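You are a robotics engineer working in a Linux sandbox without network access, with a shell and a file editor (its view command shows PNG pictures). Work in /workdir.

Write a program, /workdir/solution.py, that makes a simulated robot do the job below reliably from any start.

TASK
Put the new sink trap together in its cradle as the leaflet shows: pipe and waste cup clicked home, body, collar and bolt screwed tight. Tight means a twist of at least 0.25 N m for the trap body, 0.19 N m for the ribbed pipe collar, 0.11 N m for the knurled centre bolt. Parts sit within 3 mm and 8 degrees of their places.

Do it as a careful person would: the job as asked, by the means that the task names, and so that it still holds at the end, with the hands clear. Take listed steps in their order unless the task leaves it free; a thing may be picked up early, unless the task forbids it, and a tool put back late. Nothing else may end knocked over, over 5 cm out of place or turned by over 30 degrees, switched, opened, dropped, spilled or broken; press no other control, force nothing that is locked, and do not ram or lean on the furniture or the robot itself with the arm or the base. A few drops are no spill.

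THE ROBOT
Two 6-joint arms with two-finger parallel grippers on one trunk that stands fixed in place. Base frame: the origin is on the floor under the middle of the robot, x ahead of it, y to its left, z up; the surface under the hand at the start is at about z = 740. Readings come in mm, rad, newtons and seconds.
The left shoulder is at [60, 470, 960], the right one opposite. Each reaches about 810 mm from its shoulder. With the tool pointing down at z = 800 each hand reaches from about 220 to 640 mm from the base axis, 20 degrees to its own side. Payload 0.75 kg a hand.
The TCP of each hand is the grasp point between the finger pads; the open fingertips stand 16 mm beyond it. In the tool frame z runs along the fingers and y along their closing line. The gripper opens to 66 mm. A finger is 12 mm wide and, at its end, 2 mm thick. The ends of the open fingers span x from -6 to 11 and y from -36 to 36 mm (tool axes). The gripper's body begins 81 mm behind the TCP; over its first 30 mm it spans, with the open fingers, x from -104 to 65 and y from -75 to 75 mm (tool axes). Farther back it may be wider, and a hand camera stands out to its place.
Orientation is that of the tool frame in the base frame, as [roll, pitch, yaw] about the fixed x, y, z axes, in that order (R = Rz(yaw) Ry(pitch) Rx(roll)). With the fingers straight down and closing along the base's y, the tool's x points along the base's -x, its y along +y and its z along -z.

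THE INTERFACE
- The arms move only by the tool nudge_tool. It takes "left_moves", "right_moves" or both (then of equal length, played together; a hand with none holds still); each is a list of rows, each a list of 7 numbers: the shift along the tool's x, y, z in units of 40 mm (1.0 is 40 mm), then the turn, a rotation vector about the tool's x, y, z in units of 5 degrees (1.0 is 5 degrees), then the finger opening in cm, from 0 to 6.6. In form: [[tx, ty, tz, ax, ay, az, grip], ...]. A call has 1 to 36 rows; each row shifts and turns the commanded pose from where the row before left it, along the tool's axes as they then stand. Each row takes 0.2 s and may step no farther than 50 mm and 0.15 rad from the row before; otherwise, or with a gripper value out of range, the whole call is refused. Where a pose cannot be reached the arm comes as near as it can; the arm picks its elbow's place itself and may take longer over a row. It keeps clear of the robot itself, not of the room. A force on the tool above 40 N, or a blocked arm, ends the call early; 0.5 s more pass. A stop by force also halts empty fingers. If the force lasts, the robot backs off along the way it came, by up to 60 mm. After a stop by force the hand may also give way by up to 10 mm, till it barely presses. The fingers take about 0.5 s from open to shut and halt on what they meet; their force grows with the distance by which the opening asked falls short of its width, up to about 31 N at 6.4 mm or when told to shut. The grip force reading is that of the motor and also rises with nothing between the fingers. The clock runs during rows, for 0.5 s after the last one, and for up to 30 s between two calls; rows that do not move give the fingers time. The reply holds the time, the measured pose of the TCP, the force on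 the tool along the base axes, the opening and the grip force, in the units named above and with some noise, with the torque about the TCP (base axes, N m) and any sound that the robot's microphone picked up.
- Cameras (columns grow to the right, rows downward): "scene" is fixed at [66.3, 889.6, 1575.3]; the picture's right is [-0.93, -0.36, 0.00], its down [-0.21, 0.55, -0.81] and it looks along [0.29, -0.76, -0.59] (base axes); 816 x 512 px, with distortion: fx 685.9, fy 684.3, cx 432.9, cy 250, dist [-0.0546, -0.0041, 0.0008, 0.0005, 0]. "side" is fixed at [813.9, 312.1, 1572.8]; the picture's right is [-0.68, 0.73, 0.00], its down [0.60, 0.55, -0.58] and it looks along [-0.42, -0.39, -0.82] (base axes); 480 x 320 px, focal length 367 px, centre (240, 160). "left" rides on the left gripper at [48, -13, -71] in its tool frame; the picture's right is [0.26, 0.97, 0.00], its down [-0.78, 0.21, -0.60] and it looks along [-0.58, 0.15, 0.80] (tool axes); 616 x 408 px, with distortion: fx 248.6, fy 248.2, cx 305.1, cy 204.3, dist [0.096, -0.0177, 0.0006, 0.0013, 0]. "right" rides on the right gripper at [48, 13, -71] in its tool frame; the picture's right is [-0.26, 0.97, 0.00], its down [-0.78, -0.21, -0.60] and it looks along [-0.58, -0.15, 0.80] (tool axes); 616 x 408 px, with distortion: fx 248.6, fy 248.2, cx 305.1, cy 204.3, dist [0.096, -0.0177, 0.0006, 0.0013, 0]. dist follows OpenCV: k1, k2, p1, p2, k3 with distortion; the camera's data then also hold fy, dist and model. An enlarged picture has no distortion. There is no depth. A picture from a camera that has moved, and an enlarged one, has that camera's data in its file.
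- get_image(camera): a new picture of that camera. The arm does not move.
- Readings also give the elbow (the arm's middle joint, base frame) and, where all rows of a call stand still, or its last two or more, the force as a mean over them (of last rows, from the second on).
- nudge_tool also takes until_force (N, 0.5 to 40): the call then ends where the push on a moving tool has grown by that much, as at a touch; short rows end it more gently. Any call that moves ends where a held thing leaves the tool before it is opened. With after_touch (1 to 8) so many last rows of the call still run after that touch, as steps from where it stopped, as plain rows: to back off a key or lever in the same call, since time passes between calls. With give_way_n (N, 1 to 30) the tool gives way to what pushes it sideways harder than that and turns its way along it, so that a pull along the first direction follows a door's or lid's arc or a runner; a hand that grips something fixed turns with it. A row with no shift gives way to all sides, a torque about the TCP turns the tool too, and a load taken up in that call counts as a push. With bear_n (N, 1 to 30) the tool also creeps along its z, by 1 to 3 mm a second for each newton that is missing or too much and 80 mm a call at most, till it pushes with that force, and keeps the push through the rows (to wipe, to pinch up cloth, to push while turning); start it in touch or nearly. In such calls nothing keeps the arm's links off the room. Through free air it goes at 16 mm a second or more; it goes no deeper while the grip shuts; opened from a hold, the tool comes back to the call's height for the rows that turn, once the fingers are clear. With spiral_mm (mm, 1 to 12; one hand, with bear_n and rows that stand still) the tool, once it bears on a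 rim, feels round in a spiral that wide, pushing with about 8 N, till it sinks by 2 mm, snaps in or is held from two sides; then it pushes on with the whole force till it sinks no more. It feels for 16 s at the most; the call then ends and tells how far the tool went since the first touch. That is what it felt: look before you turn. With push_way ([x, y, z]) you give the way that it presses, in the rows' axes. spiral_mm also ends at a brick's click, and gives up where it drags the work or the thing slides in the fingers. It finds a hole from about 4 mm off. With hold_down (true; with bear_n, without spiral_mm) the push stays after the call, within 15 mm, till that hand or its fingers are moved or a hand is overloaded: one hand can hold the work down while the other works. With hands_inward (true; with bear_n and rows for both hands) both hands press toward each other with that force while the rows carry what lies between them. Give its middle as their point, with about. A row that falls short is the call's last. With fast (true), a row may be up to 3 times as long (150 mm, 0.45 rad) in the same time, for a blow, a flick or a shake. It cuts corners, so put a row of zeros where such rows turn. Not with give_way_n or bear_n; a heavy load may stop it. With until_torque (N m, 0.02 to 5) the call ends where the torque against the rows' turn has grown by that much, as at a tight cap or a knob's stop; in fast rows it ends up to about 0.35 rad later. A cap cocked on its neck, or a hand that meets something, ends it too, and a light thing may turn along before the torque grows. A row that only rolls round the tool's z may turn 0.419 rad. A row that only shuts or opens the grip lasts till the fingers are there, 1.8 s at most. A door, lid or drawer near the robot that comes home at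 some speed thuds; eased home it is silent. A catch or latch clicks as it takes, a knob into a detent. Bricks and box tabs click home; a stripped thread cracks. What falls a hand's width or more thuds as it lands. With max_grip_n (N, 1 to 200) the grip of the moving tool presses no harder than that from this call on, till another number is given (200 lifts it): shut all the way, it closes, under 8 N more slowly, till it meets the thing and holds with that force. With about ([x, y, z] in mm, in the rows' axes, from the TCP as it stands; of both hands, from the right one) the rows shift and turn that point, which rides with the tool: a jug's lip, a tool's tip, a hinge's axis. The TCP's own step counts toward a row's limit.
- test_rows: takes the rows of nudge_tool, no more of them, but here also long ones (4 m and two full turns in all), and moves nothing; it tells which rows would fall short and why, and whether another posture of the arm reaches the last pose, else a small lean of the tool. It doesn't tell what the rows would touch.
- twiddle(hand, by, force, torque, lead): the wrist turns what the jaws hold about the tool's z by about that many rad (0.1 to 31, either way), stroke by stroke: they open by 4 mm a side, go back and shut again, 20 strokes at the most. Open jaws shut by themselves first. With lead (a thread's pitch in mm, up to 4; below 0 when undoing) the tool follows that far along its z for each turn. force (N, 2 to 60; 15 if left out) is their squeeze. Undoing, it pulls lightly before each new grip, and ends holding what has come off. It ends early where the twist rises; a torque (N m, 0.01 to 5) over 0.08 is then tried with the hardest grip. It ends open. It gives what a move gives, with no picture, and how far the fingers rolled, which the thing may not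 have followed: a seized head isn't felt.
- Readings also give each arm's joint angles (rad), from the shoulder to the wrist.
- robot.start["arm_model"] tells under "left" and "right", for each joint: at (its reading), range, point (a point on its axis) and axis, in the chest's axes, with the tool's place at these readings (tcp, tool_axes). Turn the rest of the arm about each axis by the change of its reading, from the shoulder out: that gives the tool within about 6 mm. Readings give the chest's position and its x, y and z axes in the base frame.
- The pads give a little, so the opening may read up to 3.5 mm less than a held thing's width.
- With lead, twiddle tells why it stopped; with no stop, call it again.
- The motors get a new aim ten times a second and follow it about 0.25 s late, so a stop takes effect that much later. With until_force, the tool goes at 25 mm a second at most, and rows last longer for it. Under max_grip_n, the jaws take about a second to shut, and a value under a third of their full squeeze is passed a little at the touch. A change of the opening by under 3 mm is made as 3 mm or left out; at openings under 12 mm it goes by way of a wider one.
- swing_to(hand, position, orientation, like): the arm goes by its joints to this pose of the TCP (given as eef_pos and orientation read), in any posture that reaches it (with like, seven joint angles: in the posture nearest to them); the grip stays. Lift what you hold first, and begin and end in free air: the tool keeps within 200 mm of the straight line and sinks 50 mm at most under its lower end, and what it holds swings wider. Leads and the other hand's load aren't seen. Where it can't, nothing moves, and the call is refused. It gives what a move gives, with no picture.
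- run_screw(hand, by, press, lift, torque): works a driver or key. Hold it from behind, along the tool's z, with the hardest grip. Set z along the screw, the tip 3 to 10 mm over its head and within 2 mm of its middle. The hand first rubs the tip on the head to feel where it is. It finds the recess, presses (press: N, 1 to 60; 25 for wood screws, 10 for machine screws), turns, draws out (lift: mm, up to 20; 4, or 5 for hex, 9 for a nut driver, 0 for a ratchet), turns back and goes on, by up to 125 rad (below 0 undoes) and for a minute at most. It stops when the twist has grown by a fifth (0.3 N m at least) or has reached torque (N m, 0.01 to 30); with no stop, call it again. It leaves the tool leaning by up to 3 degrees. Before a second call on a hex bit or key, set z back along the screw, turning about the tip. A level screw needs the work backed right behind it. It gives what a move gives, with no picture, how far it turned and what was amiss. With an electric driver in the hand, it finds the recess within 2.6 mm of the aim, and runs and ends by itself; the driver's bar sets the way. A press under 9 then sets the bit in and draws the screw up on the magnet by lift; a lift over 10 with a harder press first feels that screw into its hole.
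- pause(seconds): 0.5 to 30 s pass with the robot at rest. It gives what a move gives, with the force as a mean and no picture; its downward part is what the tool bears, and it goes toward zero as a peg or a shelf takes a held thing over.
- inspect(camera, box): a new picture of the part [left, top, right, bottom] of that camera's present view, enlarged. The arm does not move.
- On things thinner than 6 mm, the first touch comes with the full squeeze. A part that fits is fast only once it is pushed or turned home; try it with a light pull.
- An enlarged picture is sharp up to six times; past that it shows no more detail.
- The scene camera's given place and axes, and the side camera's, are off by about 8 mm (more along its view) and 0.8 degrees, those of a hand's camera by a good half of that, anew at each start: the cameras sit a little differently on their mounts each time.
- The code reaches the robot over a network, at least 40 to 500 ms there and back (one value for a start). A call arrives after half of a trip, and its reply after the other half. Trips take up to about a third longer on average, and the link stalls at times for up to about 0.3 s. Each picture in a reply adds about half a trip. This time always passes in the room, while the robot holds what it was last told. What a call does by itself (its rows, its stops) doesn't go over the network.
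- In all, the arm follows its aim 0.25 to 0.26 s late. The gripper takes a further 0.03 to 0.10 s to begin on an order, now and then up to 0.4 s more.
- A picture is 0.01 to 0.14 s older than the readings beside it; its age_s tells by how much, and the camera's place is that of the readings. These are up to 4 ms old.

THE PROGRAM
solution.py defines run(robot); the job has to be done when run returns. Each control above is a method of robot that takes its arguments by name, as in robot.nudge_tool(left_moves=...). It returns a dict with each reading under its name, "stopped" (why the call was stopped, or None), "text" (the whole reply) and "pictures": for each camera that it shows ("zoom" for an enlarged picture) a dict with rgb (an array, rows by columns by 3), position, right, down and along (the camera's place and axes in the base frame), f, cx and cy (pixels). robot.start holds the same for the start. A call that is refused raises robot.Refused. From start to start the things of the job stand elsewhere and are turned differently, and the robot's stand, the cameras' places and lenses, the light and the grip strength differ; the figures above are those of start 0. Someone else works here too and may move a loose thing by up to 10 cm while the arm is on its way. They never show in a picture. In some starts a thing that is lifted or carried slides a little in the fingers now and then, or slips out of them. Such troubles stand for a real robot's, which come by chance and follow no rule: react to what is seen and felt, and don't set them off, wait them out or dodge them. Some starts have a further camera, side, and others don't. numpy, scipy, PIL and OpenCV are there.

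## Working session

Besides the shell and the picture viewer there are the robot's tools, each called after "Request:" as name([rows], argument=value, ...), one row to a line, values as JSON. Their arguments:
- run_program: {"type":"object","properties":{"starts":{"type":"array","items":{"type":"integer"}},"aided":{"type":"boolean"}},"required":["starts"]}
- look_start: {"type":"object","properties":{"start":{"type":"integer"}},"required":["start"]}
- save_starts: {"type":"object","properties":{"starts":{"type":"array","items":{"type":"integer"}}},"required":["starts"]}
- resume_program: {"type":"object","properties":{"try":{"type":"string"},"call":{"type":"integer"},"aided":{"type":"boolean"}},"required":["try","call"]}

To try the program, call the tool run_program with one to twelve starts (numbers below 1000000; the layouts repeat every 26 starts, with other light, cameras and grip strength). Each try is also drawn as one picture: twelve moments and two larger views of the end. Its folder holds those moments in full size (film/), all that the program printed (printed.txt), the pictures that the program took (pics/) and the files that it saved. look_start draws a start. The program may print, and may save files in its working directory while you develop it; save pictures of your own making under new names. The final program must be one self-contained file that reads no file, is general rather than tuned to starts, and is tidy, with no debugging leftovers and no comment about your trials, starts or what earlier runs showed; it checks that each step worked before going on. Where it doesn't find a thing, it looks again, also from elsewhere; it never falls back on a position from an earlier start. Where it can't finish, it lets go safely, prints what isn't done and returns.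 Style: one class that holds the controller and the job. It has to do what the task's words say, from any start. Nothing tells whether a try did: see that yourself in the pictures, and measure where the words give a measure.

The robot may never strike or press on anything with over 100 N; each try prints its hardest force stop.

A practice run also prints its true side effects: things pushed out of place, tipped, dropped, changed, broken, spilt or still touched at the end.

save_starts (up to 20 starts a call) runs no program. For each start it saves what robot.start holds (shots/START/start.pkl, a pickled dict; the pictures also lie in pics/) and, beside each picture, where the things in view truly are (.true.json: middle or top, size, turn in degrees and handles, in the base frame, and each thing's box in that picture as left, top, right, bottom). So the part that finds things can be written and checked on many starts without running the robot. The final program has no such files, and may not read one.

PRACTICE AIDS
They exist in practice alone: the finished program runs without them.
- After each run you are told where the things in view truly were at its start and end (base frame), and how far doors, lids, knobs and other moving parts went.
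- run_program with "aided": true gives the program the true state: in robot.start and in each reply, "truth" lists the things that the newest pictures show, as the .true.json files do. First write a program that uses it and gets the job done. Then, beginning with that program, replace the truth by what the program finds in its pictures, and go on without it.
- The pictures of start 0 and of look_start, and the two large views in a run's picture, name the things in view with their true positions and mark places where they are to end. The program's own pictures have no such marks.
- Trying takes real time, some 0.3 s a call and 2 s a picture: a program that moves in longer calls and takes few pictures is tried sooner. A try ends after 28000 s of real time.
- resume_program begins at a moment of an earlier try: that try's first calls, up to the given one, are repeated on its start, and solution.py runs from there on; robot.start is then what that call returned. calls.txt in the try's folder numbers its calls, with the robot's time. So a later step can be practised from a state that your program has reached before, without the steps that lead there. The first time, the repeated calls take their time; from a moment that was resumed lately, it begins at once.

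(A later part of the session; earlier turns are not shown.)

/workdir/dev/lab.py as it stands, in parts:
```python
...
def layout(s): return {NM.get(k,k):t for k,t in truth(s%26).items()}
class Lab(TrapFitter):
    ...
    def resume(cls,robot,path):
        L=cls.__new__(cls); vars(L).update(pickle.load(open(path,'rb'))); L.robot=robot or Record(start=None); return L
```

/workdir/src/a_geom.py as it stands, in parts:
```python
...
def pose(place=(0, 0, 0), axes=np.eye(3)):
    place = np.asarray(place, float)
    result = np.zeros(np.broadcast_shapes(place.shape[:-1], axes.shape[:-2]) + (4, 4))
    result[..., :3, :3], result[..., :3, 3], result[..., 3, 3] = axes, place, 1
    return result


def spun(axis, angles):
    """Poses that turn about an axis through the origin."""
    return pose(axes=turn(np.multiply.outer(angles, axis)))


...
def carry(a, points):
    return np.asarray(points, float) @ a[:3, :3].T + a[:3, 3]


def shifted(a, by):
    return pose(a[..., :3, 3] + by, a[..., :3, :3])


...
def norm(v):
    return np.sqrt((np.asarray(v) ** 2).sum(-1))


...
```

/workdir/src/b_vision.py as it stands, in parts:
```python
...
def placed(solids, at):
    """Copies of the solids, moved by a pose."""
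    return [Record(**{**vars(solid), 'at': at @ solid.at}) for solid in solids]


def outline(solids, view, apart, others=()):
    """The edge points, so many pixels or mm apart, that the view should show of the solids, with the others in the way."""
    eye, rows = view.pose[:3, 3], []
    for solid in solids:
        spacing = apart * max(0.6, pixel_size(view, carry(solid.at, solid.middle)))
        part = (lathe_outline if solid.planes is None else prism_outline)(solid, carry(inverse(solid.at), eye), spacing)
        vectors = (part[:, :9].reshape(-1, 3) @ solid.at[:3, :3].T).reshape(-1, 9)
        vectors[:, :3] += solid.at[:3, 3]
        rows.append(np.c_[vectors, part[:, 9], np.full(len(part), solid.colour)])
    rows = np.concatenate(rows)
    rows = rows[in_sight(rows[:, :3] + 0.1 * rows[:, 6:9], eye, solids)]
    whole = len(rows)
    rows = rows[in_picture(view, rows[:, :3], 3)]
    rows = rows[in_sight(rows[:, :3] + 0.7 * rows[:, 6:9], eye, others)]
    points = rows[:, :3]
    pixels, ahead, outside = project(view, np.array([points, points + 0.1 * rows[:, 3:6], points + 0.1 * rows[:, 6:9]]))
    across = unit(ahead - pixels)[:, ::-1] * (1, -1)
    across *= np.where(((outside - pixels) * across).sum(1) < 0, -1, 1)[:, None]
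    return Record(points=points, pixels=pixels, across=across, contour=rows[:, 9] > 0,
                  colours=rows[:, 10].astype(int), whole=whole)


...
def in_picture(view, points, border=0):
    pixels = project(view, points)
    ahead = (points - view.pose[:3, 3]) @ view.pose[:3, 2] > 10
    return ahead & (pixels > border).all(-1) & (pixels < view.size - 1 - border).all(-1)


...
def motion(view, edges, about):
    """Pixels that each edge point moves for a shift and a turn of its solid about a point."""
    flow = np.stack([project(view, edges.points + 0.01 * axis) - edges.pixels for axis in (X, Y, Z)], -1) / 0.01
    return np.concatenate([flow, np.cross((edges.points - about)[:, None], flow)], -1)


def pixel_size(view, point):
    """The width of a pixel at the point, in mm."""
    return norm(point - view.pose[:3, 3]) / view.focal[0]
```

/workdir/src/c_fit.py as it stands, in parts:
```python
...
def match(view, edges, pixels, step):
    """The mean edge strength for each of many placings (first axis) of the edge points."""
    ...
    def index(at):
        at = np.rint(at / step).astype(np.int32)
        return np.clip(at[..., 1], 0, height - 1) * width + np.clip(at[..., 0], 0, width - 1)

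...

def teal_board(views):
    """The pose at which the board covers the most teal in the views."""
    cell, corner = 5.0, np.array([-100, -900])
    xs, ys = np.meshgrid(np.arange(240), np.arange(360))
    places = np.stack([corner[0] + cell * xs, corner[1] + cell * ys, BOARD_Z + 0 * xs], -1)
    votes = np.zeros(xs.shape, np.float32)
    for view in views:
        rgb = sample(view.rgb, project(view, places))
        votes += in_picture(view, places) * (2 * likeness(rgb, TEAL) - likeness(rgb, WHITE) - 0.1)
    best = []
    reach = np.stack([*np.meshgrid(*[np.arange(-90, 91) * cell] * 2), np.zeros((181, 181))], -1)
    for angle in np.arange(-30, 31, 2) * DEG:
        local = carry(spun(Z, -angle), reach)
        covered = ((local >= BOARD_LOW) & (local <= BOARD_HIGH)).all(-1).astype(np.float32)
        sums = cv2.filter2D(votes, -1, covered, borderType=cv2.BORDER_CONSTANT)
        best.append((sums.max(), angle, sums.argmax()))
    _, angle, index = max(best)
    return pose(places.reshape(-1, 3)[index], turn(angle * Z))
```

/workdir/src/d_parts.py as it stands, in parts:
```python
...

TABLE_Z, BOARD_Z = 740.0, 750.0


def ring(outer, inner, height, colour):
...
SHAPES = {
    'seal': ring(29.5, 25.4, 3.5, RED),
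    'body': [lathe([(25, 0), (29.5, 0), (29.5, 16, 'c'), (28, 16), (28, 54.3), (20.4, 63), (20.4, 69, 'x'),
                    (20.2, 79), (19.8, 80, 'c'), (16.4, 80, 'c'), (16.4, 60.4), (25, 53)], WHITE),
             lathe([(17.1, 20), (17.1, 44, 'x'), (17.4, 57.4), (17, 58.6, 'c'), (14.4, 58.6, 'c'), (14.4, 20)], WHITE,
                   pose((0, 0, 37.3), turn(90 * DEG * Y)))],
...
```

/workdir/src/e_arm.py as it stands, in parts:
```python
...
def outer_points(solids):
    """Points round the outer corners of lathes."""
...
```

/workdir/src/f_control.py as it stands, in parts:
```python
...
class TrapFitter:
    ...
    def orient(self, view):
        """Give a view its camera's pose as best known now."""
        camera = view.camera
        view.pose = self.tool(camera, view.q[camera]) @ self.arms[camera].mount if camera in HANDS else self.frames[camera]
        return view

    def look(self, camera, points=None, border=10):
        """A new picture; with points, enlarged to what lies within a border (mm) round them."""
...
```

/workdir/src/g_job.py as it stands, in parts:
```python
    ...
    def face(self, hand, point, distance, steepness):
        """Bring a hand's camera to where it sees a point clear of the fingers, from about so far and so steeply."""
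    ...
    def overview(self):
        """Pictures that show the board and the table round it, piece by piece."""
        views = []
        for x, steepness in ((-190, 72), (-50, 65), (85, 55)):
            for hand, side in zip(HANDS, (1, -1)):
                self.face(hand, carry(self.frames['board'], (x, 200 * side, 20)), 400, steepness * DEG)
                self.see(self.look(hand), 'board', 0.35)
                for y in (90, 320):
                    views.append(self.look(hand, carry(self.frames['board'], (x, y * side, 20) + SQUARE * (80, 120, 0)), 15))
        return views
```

View /tmp/s.jpg

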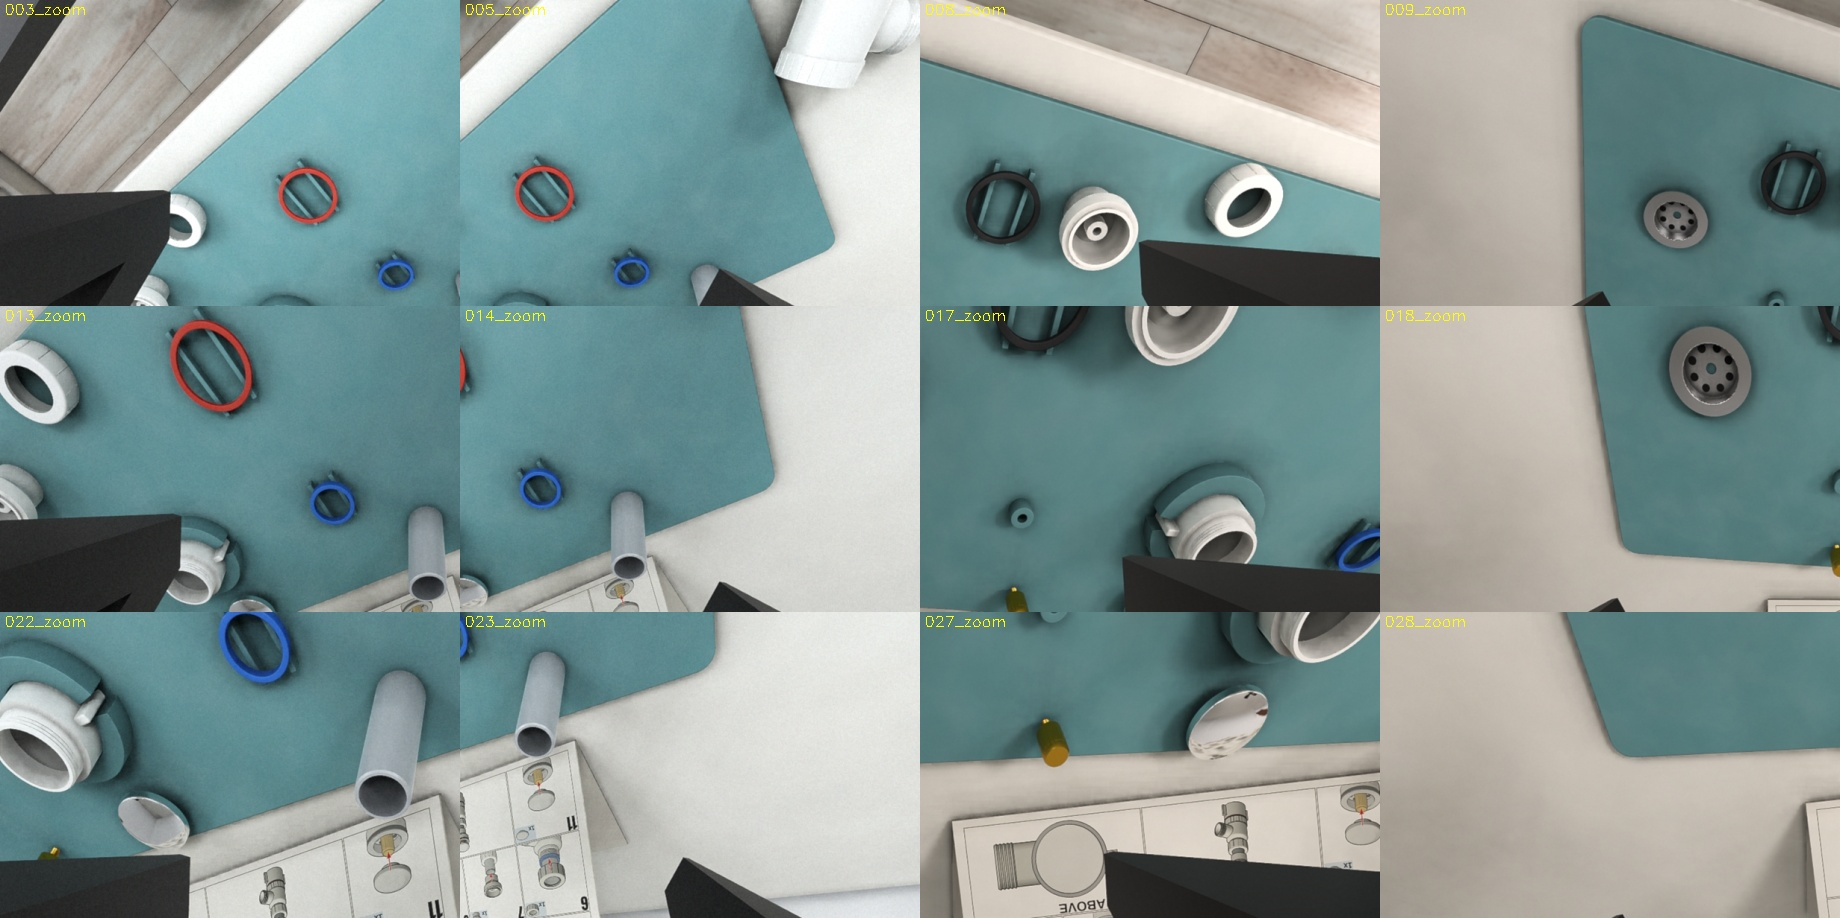

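```bash
cd /workdir; python - <<'E'
p='src/g_job.py'; s=open(p).read()
a=s.index("        views = []\n        for x,")
s=s[:a]+'''        views = []
        for x, y, steepness in ((-190, 200, 72), (-50, 200, 65), (85, 200, 55), (-130, 400, 70)):
            for hand, side in zip(HANDS, (1, -1)):
                self.face(hand, carry(self.frames['board'], (x, y * side, 20)), 400, steepness * DEG)
                self.see(self.look(hand), 'board', 0.35)
                for middle in ((x, 90), (x, 320)) if y < 300 else ((x - 60, y), (x + 80, y)):
                    area = np.r_[middle, 20] * (1, side, 1) + SQUARE * (80, 120, 0)
                    views.append(self.look(hand, carry(self.frames['board'], area), 15))
        return views
'''
open(p,'w').write(s)
E
```

```text
(no output)
```

Request:
run_program(starts=[0,1,2,3,4,6,7,8,9,11,12,23])

```text
start 0: the program ran to its end; ended at 25 s after 32 calls; force stops 0; side effects: none; picture: runs/044_start0/film.png
truly, at the start (base frame, mm): red bowl seal middle [400.0, 135.0, 761.0], turned -90.0 degrees; blue pipe washer middle [535.0, 155.0, 762.0], turned -90.0 degrees; black waste gasket middle [395.0, -180.0, 761.0], turned -90.0 degrees; waste flange middle [432.0, -384.0, 752.0], turned 83.0 degrees; domed stopper middle [621.0, -272.0, 761.0], turned 25.0 degrees; trap body middle [351.0, 257.0, 790.0], turned 91.0 degrees; tail pipe middle [581.0, 76.0, 797.0], turned -137.0 degrees; ribbed pipe collar middle [489.0, -90.0, 761.0], turned -108.0 degrees; waste cup middle [511.0, 87.0, 773.0], turned -76.0 degrees; knurled centre bolt middle [635.0, 23.0, 770.0], turned -77.0 degrees; trap bowl middle [525.0, -5.0, 778.0], turned -90.0 degrees; teal trap board middle [480.0, -5.0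, 755.0], turned -90.0 degrees
truly, at the end (base frame, mm): red bowl seal middle [400.0, 135.0, 761.0], turned -90.0 degrees; blue pipe washer middle [535.0, 155.0, 762.0], turned -90.0 degrees; black waste gasket middle [395.0, -180.0, 761.0], turned -90.0 degrees; waste flange middle [432.0, -384.0, 752.0], turned 83.0 degrees; domed stopper middle [621.0, -272.0, 761.0], turned 25.0 degrees; trap body middle [351.0, 257.0, 790.0], turned 91.0 degrees; tail pipe middle [581.0, 76.0, 797.0], turned -137.0 degrees; ribbed pipe collar middle [489.0, -90.0, 761.0], turned -108.0 degrees; waste cup middle [511.0, 87.0, 773.0], turned -76.0 degrees; knurled centre bolt middle [635.0, 23.0, 770.0], turned -77.0 degrees

start 1: the program ran to its end; ended at 28 s after 32 calls; force stops 0; side effects: none; picture: runs/044_start1/film.png
truly, at the start (base frame, mm): red bowl seal middle [400.0, 185.0, 761.0], turned -90.0 degrees; blue pipe washer middle [535.0, 205.0, 762.0], turned -90.0 degrees; black waste gasket middle [395.0, -130.0, 761.0], turned -90.0 degrees; waste flange middle [453.0, -320.0, 756.0], turned -138.0 degrees; domed stopper middle [584.0, -226.0, 761.0], turned 141.0 degrees; trap body middle [512.0, 308.0, 790.0], turned 124.0 degrees; tail pipe middle [621.0, 219.0, 797.0], turned 36.0 degrees; ribbed pipe collar middle [492.0, -49.0, 761.0], turned -54.0 degrees; waste cup middle [339.0, -9.0, 773.0], turned 148.0 degrees; knurled centre bolt middle [604.0, -26.0, 770.0], turned 41.0 degrees; trap bowl middle [525.0, 45.0, 778.0], turned -90.0 degrees; teal trap board middle [480.0, 45.0, 755.0], turned -90.0 degrees; leaflet middle [775.0, -37.0, 873.0], turned -90.0 degrees
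truly, at the end (base frame, mm): red bowl seal middle [400.0, 185.0, 761.0], turned -90.0 degrees; blue pipe washer middle [535.0, 205.0, 762.0], turned -90.0 degrees; black waste gasket middle [395.0, -130.0, 761.0], turned -90.0 degrees; waste flange middle [453.0, -320.0, 756.0], turned -138.0 degrees; domed stopper middle [584.0, -226.0, 761.0], turned 141.0 degrees; trap body middle [512.0, 308.0, 790.0], turned 124.0 degrees; tail pipe middle [621.0, 219.0, 797.0], turned 36.0 degrees; ribbed pipe collar middle [492.0, -49.0, 761.0], turned -54.0 degrees; waste cup middle [339.0, -9.0, 773.0], turned 148.0 degrees; knurled centre bolt middle [604.0, -26.0, 770.0], turned 41.0 degrees

start 2: the program ran to its end; ended at 36 s after 32 calls; force stops 0; side effects: none; picture: runs/044_start2/film.png
truly, at the start (base frame, mm): red bowl seal middle [400.0, 135.0, 761.0], turned -90.0 degrees; blue pipe washer middle [535.0, 155.0, 762.0], turned -90.0 degrees; black waste gasket middle [395.0, -180.0, 761.0], turned -90.0 degrees; waste flange middle [308.0, -271.0, 755.0], turned 29.0 degrees; domed stopper middle [577.0, -217.0, 761.0], turned 103.0 degrees; trap body middle [385.0, 298.0, 790.0], turned 50.0 degrees; tail pipe middle [527.0, 92.0, 797.0], turned 9.0 degrees; ribbed pipe collar middle [509.0, -93.0, 761.0], turned 180.0 degrees; waste cup middle [326.0, -70.0, 773.0], turned 12.0 degrees; knurled centre bolt middle [608.0, -62.0, 770.0], turned -16.0 degrees; teal trap board middle [480.0, -5.0, 755.0], turned -90.0 degrees; trap bowl middle [525.0, -5.0, 778.0], turned -90.0 degrees
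truly, at the end (base frame, mm): red bowl seal middle [400.0, 135.0, 761.0], turned -90.0 degrees; blue pipe washer middle [535.0, 155.0, 762.0], turned -90.0 degrees; black waste gasket middle [395.0, -180.0, 761.0], turned -90.0 degrees; waste flange middle [308.0, -271.0, 755.0], turned 29.0 degrees; domed stopper middle [577.0, -217.0, 761.0], turned 103.0 degrees; trap body middle [385.0, 298.0, 790.0], turned 50.0 degrees; tail pipe middle [527.0, 92.0, 797.0], turned 9.0 degrees; ribbed pipe collar middle [509.0, -93.0, 761.0], turned 180.0 degrees; waste cup middle [326.0, -70.0, 773.0], turned 12.0 degrees; knurled centre bolt middle [608.0, -62.0, 770.0], turned -16.0 degrees

start 3: the program ran to its end; ended at 30 s after 32 calls; force stops 0; side effects: none; picture: runs/044_start3/film.png
truly, at the start (base frame, mm): red bowl seal middle [400.0, 135.0, 761.0], turned -90.0 degrees; blue pipe washer middle [535.0, 155.0, 762.0], turned -90.0 degrees; black waste gasket middle [395.0, -180.0, 761.0], turned -90.0 degrees; waste flange middle [511.0, -244.0, 757.0], turned -7.0 degrees; domed stopper middle [593.0, -302.0, 761.0], turned 28.0 degrees; trap body middle [463.0, 331.0, 790.0], turned 76.0 degrees; tail pipe middle [564.0, 322.0, 797.0], turned -147.0 degrees; ribbed pipe collar middle [306.0, -230.0, 759.0], turned 129.0 degrees; waste cup middle [418.0, -274.0, 773.0], turned 117.0 degrees; knurled centre bolt middle [616.0, -15.0, 770.0], turned 104.0 degrees; trap bowl middle [525.0, -5.0, 778.0], turned -90.0 degrees; teal trap board middle [480.0, -5.0, 755.0], turned -90.0 degrees
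truly, at the end (base frame, mm): red bowl seal middle [400.0, 135.0, 761.0], turned -90.0 degrees; blue pipe washer middle [535.0, 155.0, 762.0], turned -90.0 degrees; black waste gasket middle [395.0, -180.0, 761.0], turned -90.0 degrees; waste flange middle [511.0, -244.0, 757.0], turned -7.0 degrees; domed stopper middle [593.0, -302.0, 761.0], turned 28.0 degrees; trap body middle [463.0, 331.0, 790.0], turned 76.0 degrees; tail pipe middle [564.0, 322.0, 797.0], turned -147.0 degrees; ribbed pipe collar middle [306.0, -230.0, 759.0], turned 129.0 degrees; waste cup middle [418.0, -274.0, 773.0], turned 117.0 degrees; knurled centre bolt middle [616.0, -15.0, 770.0], turned 104.0 degrees

start 4: the program ran to its end; ended at 24 s after 32 calls; force stops 0; side effects: none; picture: runs/044_start4/film.png
truly, at the start (base frame, mm): red bowl seal middle [350.0, 185.0, 761.0], turned -90.0 degrees; blue pipe washer middle [485.0, 205.0, 762.0], turned -90.0 degrees; black waste gasket middle [345.0, -130.0, 761.0], turned -90.0 degrees; waste flange middle [469.0, -149.0, 757.0], turned 106.0 degrees; domed stopper middle [563.0, -48.0, 761.0], turned -176.0 degrees; trap body middle [369.0, 415.0, 789.0], turned -142.0 degrees; tail pipe middle [572.0, 128.0, 797.0], turned 69.0 degrees; ribbed pipe collar middle [311.0, 295.0, 761.0], turned 163.0 degrees; waste cup middle [423.0, -292.0, 773.0], turned -24.0 degrees; knurled centre bolt middle [570.0, 210.0, 770.0], turned -49.0 degrees; trap bowl middle [475.0, 45.0, 778.0], turned -90.0 degrees; teal trap board middle [430.0, 45.0, 755.0], turned -90.0 degrees; leaflet middle [751.0, 154.0, 873.0], turned -99.0 degrees
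truly, at the end (base frame, mm): red bowl seal middle [350.0, 185.0, 761.0], turned -90.0 degrees; blue pipe washer middle [485.0, 205.0, 762.0], turned -90.0 degrees; black waste gasket middle [345.0, -130.0, 761.0], turned -90.0 degrees; waste flange middle [469.0, -149.0, 757.0], turned 106.0 degrees; domed stopper middle [563.0, -48.0, 761.0], turned -176.0 degrees; trap body middle [369.0, 415.0, 789.0], turned -142.0 degrees; tail pipe middle [572.0, 128.0, 797.0], turned 69.0 degrees; ribbed pipe collar middle [311.0, 295.0, 761.0], turned 163.0 degrees; waste cup middle [423.0, -292.0, 773.0], turned -24.0 degrees; knurled centre bolt middle [570.0, 210.0, 770.0], turned -49.0 degrees

start 6: the program ran to its end; ended at 35 s after 32 calls; force stops 0; side effects: none; picture: runs/044_start6/film.png
truly, at the start (base frame, mm): red bowl seal middle [400.0, 35.0, 761.0], turned -90.0 degrees; blue pipe washer middle [535.0, 55.0, 762.0], turned -90.0 degrees; black waste gasket middle [395.0, -280.0, 761.0], turned -90.0 degrees; waste flange middle [457.0, -378.0, 757.0], turned -105.0 degrees; domed stopper middle [613.0, -106.0, 761.0], turned 39.0 degrees; trap body middle [425.0, 311.0, 766.0], turned 47.0 degrees; tail pipe middle [598.0, 119.0, 797.0], turned 172.0 degrees; ribbed pipe collar middle [341.0, -94.0, 761.0], turned 21.0 degrees; waste cup middle [384.0, -208.0, 773.0], turned 91.0 degrees; knurled centre bolt middle [615.0, -240.0, 770.0], turned 1.0 degrees; teal trap board middle [480.0, -105.0, 755.0], turned -90.0 degrees; trap bowl middle [525.0, -105.0, 778.0], turned -90.0 degrees
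truly, at the end (base frame, mm): red bowl seal middle [400.0, 35.0, 761.0], turned -90.0 degrees; blue pipe washer middle [535.0, 55.0, 762.0], turned -90.0 degrees; black waste gasket middle [395.0, -280.0, 761.0], turned -90.0 degrees; waste flange middle [457.0, -378.0, 757.0], turned -105.0 degrees; domed stopper middle [613.0, -106.0, 761.0], turned 39.0 degrees; trap body middle [425.0, 311.0, 766.0], turned 47.0 degrees; tail pipe middle [598.0, 119.0, 797.0], turned 172.0 degrees; ribbed pipe collar middle [341.0, -94.0, 761.0], turned 21.0 degrees; waste cup middle [384.0, -208.0, 773.0], turned 91.0 degrees; knurled centre bolt middle [615.0, -240.0, 770.0], turned 1.0 degrees

start 7: the program ran to its end; ended at 41 s after 32 calls; force stops 0; side effects: none; picture: runs/044_start7/film.png
truly, at the start (base frame, mm): red bowl seal middle [350.0, 35.0, 761.0], turned -90.0 degrees; blue pipe washer middle [485.0, 55.0, 762.0], turned -90.0 degrees; black waste gasket middle [345.0, -280.0, 761.0], turned -90.0 degrees; waste flange middle [361.0, -469.0, 756.0], turned 27.0 degrees; domed stopper middle [544.0, -417.0, 761.0], turned 113.0 degrees; trap body middle [293.0, 162.0, 790.0], turned -122.0 degrees; tail pipe middle [546.0, 242.0, 797.0], turned -178.0 degrees; ribbed pipe collar middle [384.0, -96.0, 761.0], turned -16.0 degrees; waste cup middle [467.0, -225.0, 773.0], turned 115.0 degrees; knurled centre bolt middle [551.0, -103.0, 770.0], turned 51.0 degrees; trap bowl middle [475.0, -105.0, 778.0], turned -90.0 degrees; teal trap board middle [430.0, -105.0, 755.0], turned -90.0 degrees
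truly, at the end (base frame, mm): red bowl seal middle [350.0, 35.0, 761.0], turned -90.0 degrees; blue pipe washer middle [485.0, 55.0, 762.0], turned -90.0 degrees; black waste gasket middle [345.0, -280.0, 761.0], turned -90.0 degrees; waste flange middle [361.0, -469.0, 756.0], turned 27.0 degrees; domed stopper middle [544.0, -417.0, 761.0], turned 113.0 degrees; trap body middle [293.0, 162.0, 790.0], turned -122.0 degrees; tail pipe middle [546.0, 242.0, 797.0], turned -178.0 degrees; ribbed pipe collar middle [384.0, -96.0, 761.0], turned -16.0 degrees; waste cup middle [467.0, -225.0, 773.0], turned 115.0 degrees; knurled centre bolt middle [551.0, -103.0, 770.0], turned 51.0 degrees

start 8: the program ran to its end; ended at 26 s after 32 calls; force stops 0; side effects: none; picture: runs/044_start8/film.png
truly, at the start (base frame, mm): red bowl seal middle [400.0, 185.0, 761.0], turned -90.0 degrees; blue pipe washer middle [535.0, 205.0, 762.0], turned -90.0 degrees; black waste gasket middle [395.0, -130.0, 761.0], turned -90.0 degrees; waste flange middle [507.0, -281.0, 757.0], turned 149.0 degrees; domed stopper middle [610.0, -103.0, 761.0], turned 158.0 degrees; trap body middle [346.0, 392.0, 790.0], turned 142.0 degrees; tail pipe middle [605.0, 118.0, 797.0], turned 173.0 degrees; ribbed pipe collar middle [309.0, -153.0, 760.0], turned 177.0 degrees; waste cup middle [379.0, -275.0, 773.0], turned 107.0 degrees; knurled centre bolt middle [543.0, -126.0, 770.0], turned 165.0 degrees; trap bowl middle [525.0, 45.0, 778.0], turned -90.0 degrees; teal trap board middle [480.0, 45.0, 755.0], turned -90.0 degrees
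truly, at the end (base frame, mm): red bowl seal middle [400.0, 185.0, 761.0], turned -90.0 degrees; blue pipe washer middle [535.0, 205.0, 762.0], turned -90.0 degrees; black waste gasket middle [395.0, -130.0, 761.0], turned -90.0 degrees; waste flange middle [507.0, -281.0, 757.0], turned 149.0 degrees; domed stopper middle [610.0, -103.0, 761.0], turned 158.0 degrees; trap body middle [346.0, 392.0, 790.0], turned 142.0 degrees; tail pipe middle [605.0, 118.0, 797.0], turned 173.0 degrees; ribbed pipe collar middle [309.0, -153.0, 760.0], turned 177.0 degrees; waste cup middle [379.0, -275.0, 773.0], turned 107.0 degrees; knurled centre bolt middle [543.0, -126.0, 770.0], turned 165.0 degrees

start 9: the program ran to its end; ended at 29 s after 32 calls; force stops 0; side effects: none; picture: runs/044_start9/film.png
truly, at the start (base frame, mm): red bowl seal middle [400.0, 135.0, 761.0], turned -90.0 degrees; blue pipe washer middle [535.0, 155.0, 762.0], turned -90.0 degrees; black waste gasket middle [395.0, -180.0, 761.0], turned -90.0 degrees; waste flange middle [516.0, -369.0, 756.0], turned 72.0 degrees; domed stopper middle [597.0, -120.0, 761.0], turned -91.0 degrees; trap body middle [346.0, 309.0, 790.0], turned 147.0 degrees; tail pipe middle [526.0, 90.0, 797.0], turned -165.0 degrees; ribbed pipe collar middle [310.0, 78.0, 760.0], turned -66.0 degrees; waste cup middle [375.0, -46.0, 773.0], turned 135.0 degrees; knurled centre bolt middle [636.0, 70.0, 770.0], turned 166.0 degrees; trap bowl middle [525.0, -5.0, 778.0], turned -90.0 degrees; teal trap board middle [480.0, -5.0, 755.0], turned -90.0 degrees
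truly, at the end (base frame, mm): red bowl seal middle [400.0, 135.0, 761.0], turned -90.0 degrees; blue pipe washer middle [535.0, 155.0, 762.0], turned -90.0 degrees; black waste gasket middle [395.0, -180.0, 761.0], turned -90.0 degrees; waste flange middle [516.0, -369.0, 756.0], turned 72.0 degrees; domed stopper middle [597.0, -120.0, 761.0], turned -91.0 degrees; trap body middle [346.0, 309.0, 790.0], turned 147.0 degrees; tail pipe middle [526.0, 90.0, 797.0], turned -165.0 degrees; ribbed pipe collar middle [310.0, 78.0, 760.0], turned -66.0 degrees; waste cup middle [375.0, -46.0, 773.0], turned 135.0 degrees; knurled centre bolt middle [636.0, 70.0, 770.0], turned 166.0 degrees

start 11: the program ran to its end; ended at 29 s after 32 calls; force stops 0; side effects: none; picture: runs/044_start11/film.png
truly, at the start (base frame, mm): red bowl seal middle [400.0, 135.0, 761.0], turned -90.0 degrees; blue pipe washer middle [535.0, 155.0, 762.0], turned -90.0 degrees; black waste gasket middle [395.0, -180.0, 761.0], turned -90.0 degrees; waste flange middle [308.0, -322.0, 755.0], turned 101.0 degrees; domed stopper middle [605.0, -234.0, 761.0], turned -121.0 degrees; trap body middle [357.0, 271.0, 790.0], turned 81.0 degrees; tail pipe middle [615.0, 146.0, 797.0], turned -31.0 degrees; ribbed pipe collar middle [341.0, -60.0, 761.0], turned 94.0 degrees; waste cup middle [478.0, -168.0, 773.0], turned -176.0 degrees; knurled centre bolt middle [580.0, 69.0, 770.0], turned -161.0 degrees; teal trap board middle [480.0, -5.0, 755.0], turned -90.0 degrees; trap bowl middle [525.0, -5.0, 778.0], turned -90.0 degrees
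truly, at the end (base frame, mm): red bowl seal middle [400.0, 135.0, 761.0], turned -90.0 degrees; blue pipe washer middle [535.0, 155.0, 762.0], turned -90.0 degrees; black waste gasket middle [395.0, -180.0, 761.0], turned -90.0 degrees; waste flange middle [308.0, -322.0, 755.0], turned 101.0 degrees; domed stopper middle [605.0, -234.0, 761.0], turned -121.0 degrees; trap body middle [357.0, 271.0, 790.0], turned 81.0 degrees; tail pipe middle [615.0, 146.0, 797.0], turned -31.0 degrees; ribbed pipe collar middle [341.0, -60.0, 761.0], turned 94.0 degrees; waste cup middle [478.0, -168.0, 773.0], turned -176.0 degrees; knurled centre bolt middle [580.0, 69.0, 770.0], turned -161.0 degrees

start 12: the program ran to its end; ended at 36 s after 32 calls; force stops 0; side effects: none; picture: runs/044_start12/film.png
truly, at the start (base frame, mm): red bowl seal middle [400.0, 235.0, 761.0], turned -90.0 degrees; blue pipe washer middle [535.0, 255.0, 762.0], turned -90.0 degrees; black waste gasket middle [395.0, -80.0, 761.0], turned -90.0 degrees; waste flange middle [448.0, -241.0, 757.0], turned 159.0 degrees; domed stopper middle [536.0, -105.0, 761.0], turned 113.0 degrees; trap body middle [377.0, 125.0, 790.0], turned 24.0 degrees; tail pipe middle [626.0, 109.0, 797.0], turned -86.0 degrees; ribbed pipe collar middle [308.0, 327.0, 760.0], turned -10.0 degrees; waste cup middle [316.0, -53.0, 773.0], turned -70.0 degrees; knurled centre bolt middle [623.0, 208.0, 770.0], turned -83.0 degrees; trap bowl middle [525.0, 95.0, 778.0], turned -90.0 degrees; teal trap board middle [480.0, 95.0, 755.0], turned -90.0 degrees
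truly, at the end (base frame, mm): red bowl seal middle [400.0, 235.0, 761.0], turned -90.0 degrees; blue pipe washer middle [535.0, 255.0, 762.0], turned -90.0 degrees; black waste gasket middle [395.0, -80.0, 761.0], turned -90.0 degrees; waste flange middle [448.0, -241.0, 757.0], turned 159.0 degrees; domed stopper middle [536.0, -105.0, 761.0], turned 113.0 degrees; trap body middle [377.0, 125.0, 790.0], turned 24.0 degrees; tail pipe middle [626.0, 109.0, 797.0], turned -86.0 degrees; ribbed pipe collar middle [308.0, 327.0, 760.0], turned -10.0 degrees; waste cup middle [316.0, -53.0, 773.0], turned -70.0 degrees; knurled centre bolt middle [623.0, 208.0, 770.0], turned -83.0 degrees

start 23: the program ran to its end; ended at 34 s after 32 calls; force stops 0; side effects: none; picture: runs/044_start23/film.png
truly, at the start (base frame, mm): red bowl seal middle [400.0, 185.0, 761.0], turned -90.0 degrees; blue pipe washer middle [535.0, 205.0, 762.0], turned -90.0 degrees; black waste gasket middle [395.0, -130.0, 761.0], turned -90.0 degrees; waste flange middle [449.0, -206.0, 757.0], turned 174.0 degrees; domed stopper middle [581.0, -250.0, 761.0], turned 70.0 degrees; trap body middle [433.0, 379.0, 790.0], turned 127.0 degrees; tail pipe middle [532.0, 376.0, 797.0], turned -81.0 degrees; ribbed pipe collar middle [525.0, 285.0, 761.0], turned -5.0 degrees; waste cup middle [484.0, -351.0, 766.0], turned -1.0 degrees; knurled centre bolt middle [580.0, 76.0, 770.0], turned 43.0 degrees; teal trap board middle [480.0, 45.0, 755.0], turned -90.0 degrees; trap bowl middle [525.0, 45.0, 778.0], turned -90.0 degrees
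truly, at the end (base frame, mm): red bowl seal middle [400.0, 185.0, 761.0], turned -90.0 degrees; blue pipe washer middle [535.0, 205.0, 762.0], turned -90.0 degrees; black waste gasket middle [395.0, -130.0, 761.0], turned -90.0 degrees; waste flange middle [449.0, -206.0, 757.0], turned 174.0 degrees; domed stopper middle [581.0, -250.0, 761.0], turned 70.0 degrees; trap body middle [433.0, 379.0, 790.0], turned 127.0 degrees; tail pipe middle [532.0, 376.0, 797.0], turned -81.0 degrees; ribbed pipe collar middle [525.0, 285.0, 761.0], turned -5.0 degrees; waste cup middle [484.0, -351.0, 766.0], turned -1.0 degrees; knurled centre bolt middle [580.0, 76.0, 770.0], turned 43.0 degrees
```

```bash
cd /workdir; python - <<'E'
p='src/b_vision.py'; s=open(p).read()
s=s.replace("def outline(solids, view, apart, others=()):","def outline(solids, view, apart, others=(), border=3):").replace("rows[in_picture(view, rows[:, :3], 3)]","rows[in_picture(view, rows[:, :3], border)]")
open(p,'w').write(s)
p='src/c_fit.py'; s=open(p).read()
s=s.replace('''def teal_board(views):''','''def attitudes(solid, tilts):
    """Poses in which a lathe rests over the origin, at some tilts (degrees) toward all sides."""
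    axes = np.concatenate([spun(Z, np.arange(count) * 2 * np.pi / count) @ spun(Y, tilt * DEG) for tilt in tilts
                           for count in [1 + int(np.sin(tilt * DEG) * max(solid.radius, 35) * 0.45)]])
    points = outer_points([solid]) - solid.middle
    return pose(-(axes[:, 2, :3] @ points.T).min(1)[:, None] * Z, axes[:, :3, :3]) @ pose(-solid.middle)


def scan(solid, view, spots, tilts):
    """The score and the pose at which a lathe suits a view best, for each of its attitudes in a cell round each spot."""
    found = []
    for spot in spots:
        size = pixel_size(view, spot)
        step, reach = int(np.clip(round(2.2 / size), 1, 8)), np.arange(-CELL / 2, CELL / 2 + 1, 2.5)
        shifts = np.stack(np.meshgrid(reach, reach, 0), -1).reshape(-1, 3)
        shifts = shifts[in_picture(view, spot + shifts + solid.middle / 2, 10 / size)].astype(np.float32)
        for at in shifted(attitudes(solid, tilts), spot) if len(shifts) else ():
            edges = outline(placed([solid], at), view, solid.radius / 6 / max(size, 0.6), border=-np.inf)
            flow = motion(view, edges, spot)[..., :3].reshape(-1, 3).astype(np.float32)
            scores = match(view, edges, edges.pixels.astype(np.float32) + (shifts @ flow.T).reshape(len(shifts), -1, 2), step)
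            found.append((scores.max(), shifted(at, shifts[scores.argmax()])))
    return found


def teal_board(views):''')
open(p,'w').write(s)
p='src/d_parts.py'; s=open(p).read()
s=s.replace("TABLE_Z, BOARD_Z = 740.0, 750.0\n","TABLE_Z, BOARD_Z = 740.0, 750.0\nCELL = 90\n")
open(p,'w').write(s)
E
cat > /tmp/t.py <<'E'
import sys; sys.path.insert(0,'/workdir/dev')
from lab import *
for s in map(int,sys.argv[1:]):
    L=Lab.resume(None,f'/workdir/runs/044_start{s}/overview.pkl'); t=layout(s)
    for v in L.views: v.rgb=v.rgb.astype(np.float32); L.orient(v)
    c=np.array(t['board']['centre'])+(45,0,-5); off=L.frames['board'][:3,3]-c
    spots=carry(L.frames['board'],np.stack(np.meshgrid(np.arange(-240,160,90),np.arange(-450,451,90),0),-1).reshape(-1,3))
    print('start',s,off.round(1))
    for name in ['trap']+list(SHAPES):
        t0=time.time(); F=[]
        for i,v in enumerate(L.views):
            F+=[(sc,T,i) for sc,T in scan(L.solids[name][0],v,spots[in_picture(v,spots,-150)],(0,))]
        F.sort(key=lambda f:-f[0]); P=np.array(t[name]['centre'])+off
        d=[norm((carry(T,L.solids[name][0].middle)-P)[:2]) for _,T,_ in F]
        good=[(round(float(f[0]),2),f[2]) for f,x in zip(F,d) if x<22][:3]
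        bad=[(round(float(f[0]),2),min(t,key=lambda n:norm((np.array(t[n]['centre'])+off-f[1][:3,3])[:2])+ (1e3 if n in('board','leaflet') else 0)),int(min(norm((np.array(t[n]['centre'])+off-f[1][:3,3])[:2]) for n in t))) for f,x in zip(F,d) if x>=22][:3]
        print('  %-8s T%d %.1fs'%(name,t[name]['tilt'],time.time()-t0),good,bad)
E
python /tmp/t.py 0 3 9
```

```text
start 0 [ 5.7 -0.9  0. ]
  trap     T0 1.8s [(0.46, 8), (0.44, 10), (0.3, 6)] [(0.52, 'body', 17), (0.5, 'body', 17), (0.5, 'flange', 19)]
  seal     T0 1.1s [(0.84, 0), (0.82, 1), (0.81, 0)] [(0.11, 'seal', 58), (0.1, 'collar', 6), (0.1, 'seal', 51)]
  body     T0 1.3s [(0.68, 0), (0.68, 1), (0.37, 12)] [(0.36, 'bolt', 143), (0.36, 'flange', 27), (0.35, 'flange', 30)]
  pipe     T0 0.8s [(0.69, 8), (0.27, 4), (0.27, 10)] [(0.57, 'body', 13), (0.55, 'body', 13), (0.42, 'flange', 42)]
  washer   T0 1.1s [(0.73, 4), (0.72, 5), (0.64, 0)] [(0.12, 'washer', 28), (0.11, 'body', 38), (0.11, 'washer', 29)]
  collar   T0 1.3s [(0.8, 6), (0.55, 2), (0.37, 3)] [(0.61, 'body', 27), (0.6, 'flange', 7), (0.59, 'body', 27)]
  cup      T0 2.0s [(0.6, 4), (0.53, 4), (0.41, 6)] [(0.49, 'flange', 20), (0.48, 'flange', 20), (0.48, 'collar', 18)]
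  gasket   T0 1.0s [(0.56, 3), (0.55, 2), (0.18, 6)] [(0.54, 'seal', 4), (0.47, 'seal', 3), (0.46, 'seal', 6)]
  flange   T16 1.5s [(0.68, 14), (0.65, 15), (0.59, 3)] [(0.66, 'seal', 3), (0.64, 'seal', 3), (0.61, 'collar', 2)]
  bolt     T0 0.6s [(0.74, 10), (0.14, 8)] [(0.36, 'seal', 19), (0.35, 'seal', 24), (0.35, 'seal', 19)]
  stopper  T0 0.8s [(0.8, 11), (0.77, 7), (0.49, 15)] [(0.81, 'seal', 5), (0.8, 'seal', 8), (0.76, 'collar', 0)]
start 3 [-5.  -2.9  0. ]
  trap     T0 1.7s [(0.45, 10), (0.43, 8), (0.43, 6)] [(0.61, 'cup', 3), (0.54, 'cup', 7), (0.52, 'cup', 1)]
  seal     T0 1.0s [(0.83, 0), (0.82, 1), (0.81, 0)] [(0.12, 'cup', 26), (0.11, 'cup', 21), (0.1, 'seal', 58)]
  body     T0 1.0s [(0.72, 1), (0.69, 12), (0.65, 13)] [(0.41, 'collar', 17), (0.4, 'collar', 16), (0.37, 'cup', 3)]
  pipe     T0 0.7s [(0.66, 5), (0.49, 12), (0.37, 1)] [(0.56, 'body', 16), (0.53, 'body', 16), (0.48, 'body', 16)]
  washer   T0 0.9s [(0.73, 4), (0.72, 5), (0.55, 6)] [(0.15, 'washer', 24), (0.15, 'washer', 25), (0.11, 'washer', 27)]
  collar   T18 1.1s [(0.83, 3), (0.81, 2), (0.72, 2)] [(0.62, 'body', 46), (0.58, 'cup', 17), (0.57, 'cup', 18)]
  cup      T0 2.2s [(0.78, 3), (0.72, 14), (0.6, 3)] [(0.45, 'flange', 17), (0.42, 'body', 26), (0.41, 'body', 24)]
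  gasket   T0 0.9s [(0.62, 3), (0.62, 2)] [(0.72, 'seal', 3), (0.7, 'seal', 6), (0.68, 'seal', 0)]
  flange   T0 1.3s [(0.83, 3), (0.79, 3), (0.78, 7)] [(0.64, 'seal', 3), (0.63, 'seal', 3), (0.6, 'seal', 5)]
  bolt     T0 0.6s [(0.75, 8), (0.72, 10), (0.25, 10)] [(0.36, 'seal', 19), (0.36, 'seal', 23), (0.35, 'seal', 20)]
  stopper  T0 0.8s [(0.88, 7), (0.85, 14), (0.84, 11)] [(0.8, 'cup', 16), (0.8, 'seal', 3), (0.79, 'cup', 21)]
start 9 [0.4 1.3 0. ]
  trap     T0 1.7s [(0.51, 8), (0.48, 10), (0.41, 4)] [(0.49, 'body', 17), (0.48, 'collar', 18), (0.48, 'body', 16)]
  seal     T0 0.9s [(0.74, 1), (0.72, 0), (0.57, 4)] [(0.11, 'cup', 31), (0.1, 'seal', 55), (0.1, 'seal', 56)]
  body     T0 1.0s [(0.65, 12), (0.6, 1), (0.51, 1)] [(0.4, 'collar', 28), (0.34, 'cup', 26), (0.33, 'pipe', 11)]
  pipe     T0 0.7s [(0.7, 8), (0.65, 4)] [(0.46, 'collar', 42), (0.43, 'body', 11), (0.41, 'body', 1)]
  washer   T0 0.9s [(0.73, 5), (0.7, 4), (0.67, 1)] [(0.11, 'washer', 31), (0.11, 'washer', 32), (0.11, 'washer', 35)]
  collar   T22 1.0s [(0.65, 0)] [(0.59, 'body', 29), (0.55, 'flange', 6), (0.54, 'cup', 25)]
  cup      T0 1.6s [(0.67, 6), (0.65, 6), (0.59, 2)] [(0.46, 'flange', 24), (0.46, 'collar', 19), (0.44, 'flange', 24)]
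  gasket   T0 0.9s [(0.63, 3), (0.63, 2), (0.16, 6)] [(0.59, 'seal', 5), (0.51, 'seal', 5), (0.45, 'seal', 4)]
  flange   T30 1.1s [(0.59, 15), (0.57, 14), (0.52, 15)] [(0.62, 'cup', 22), (0.62, 'seal', 7), (0.61, 'seal', 7)]
  bolt     T0 1.0s [(0.76, 8), (0.75, 10), (0.59, 5)] [(0.36, 'seal', 27), (0.35, 'seal', 20), (0.34, 'seal', 25)]
  stopper  T0 1.0s [(0.77, 10), (0.7, 6), (0.66, 7)] [(0.78, 'seal', 7), (0.78, 'seal', 7), (0.76, 'cup', 22)]
```

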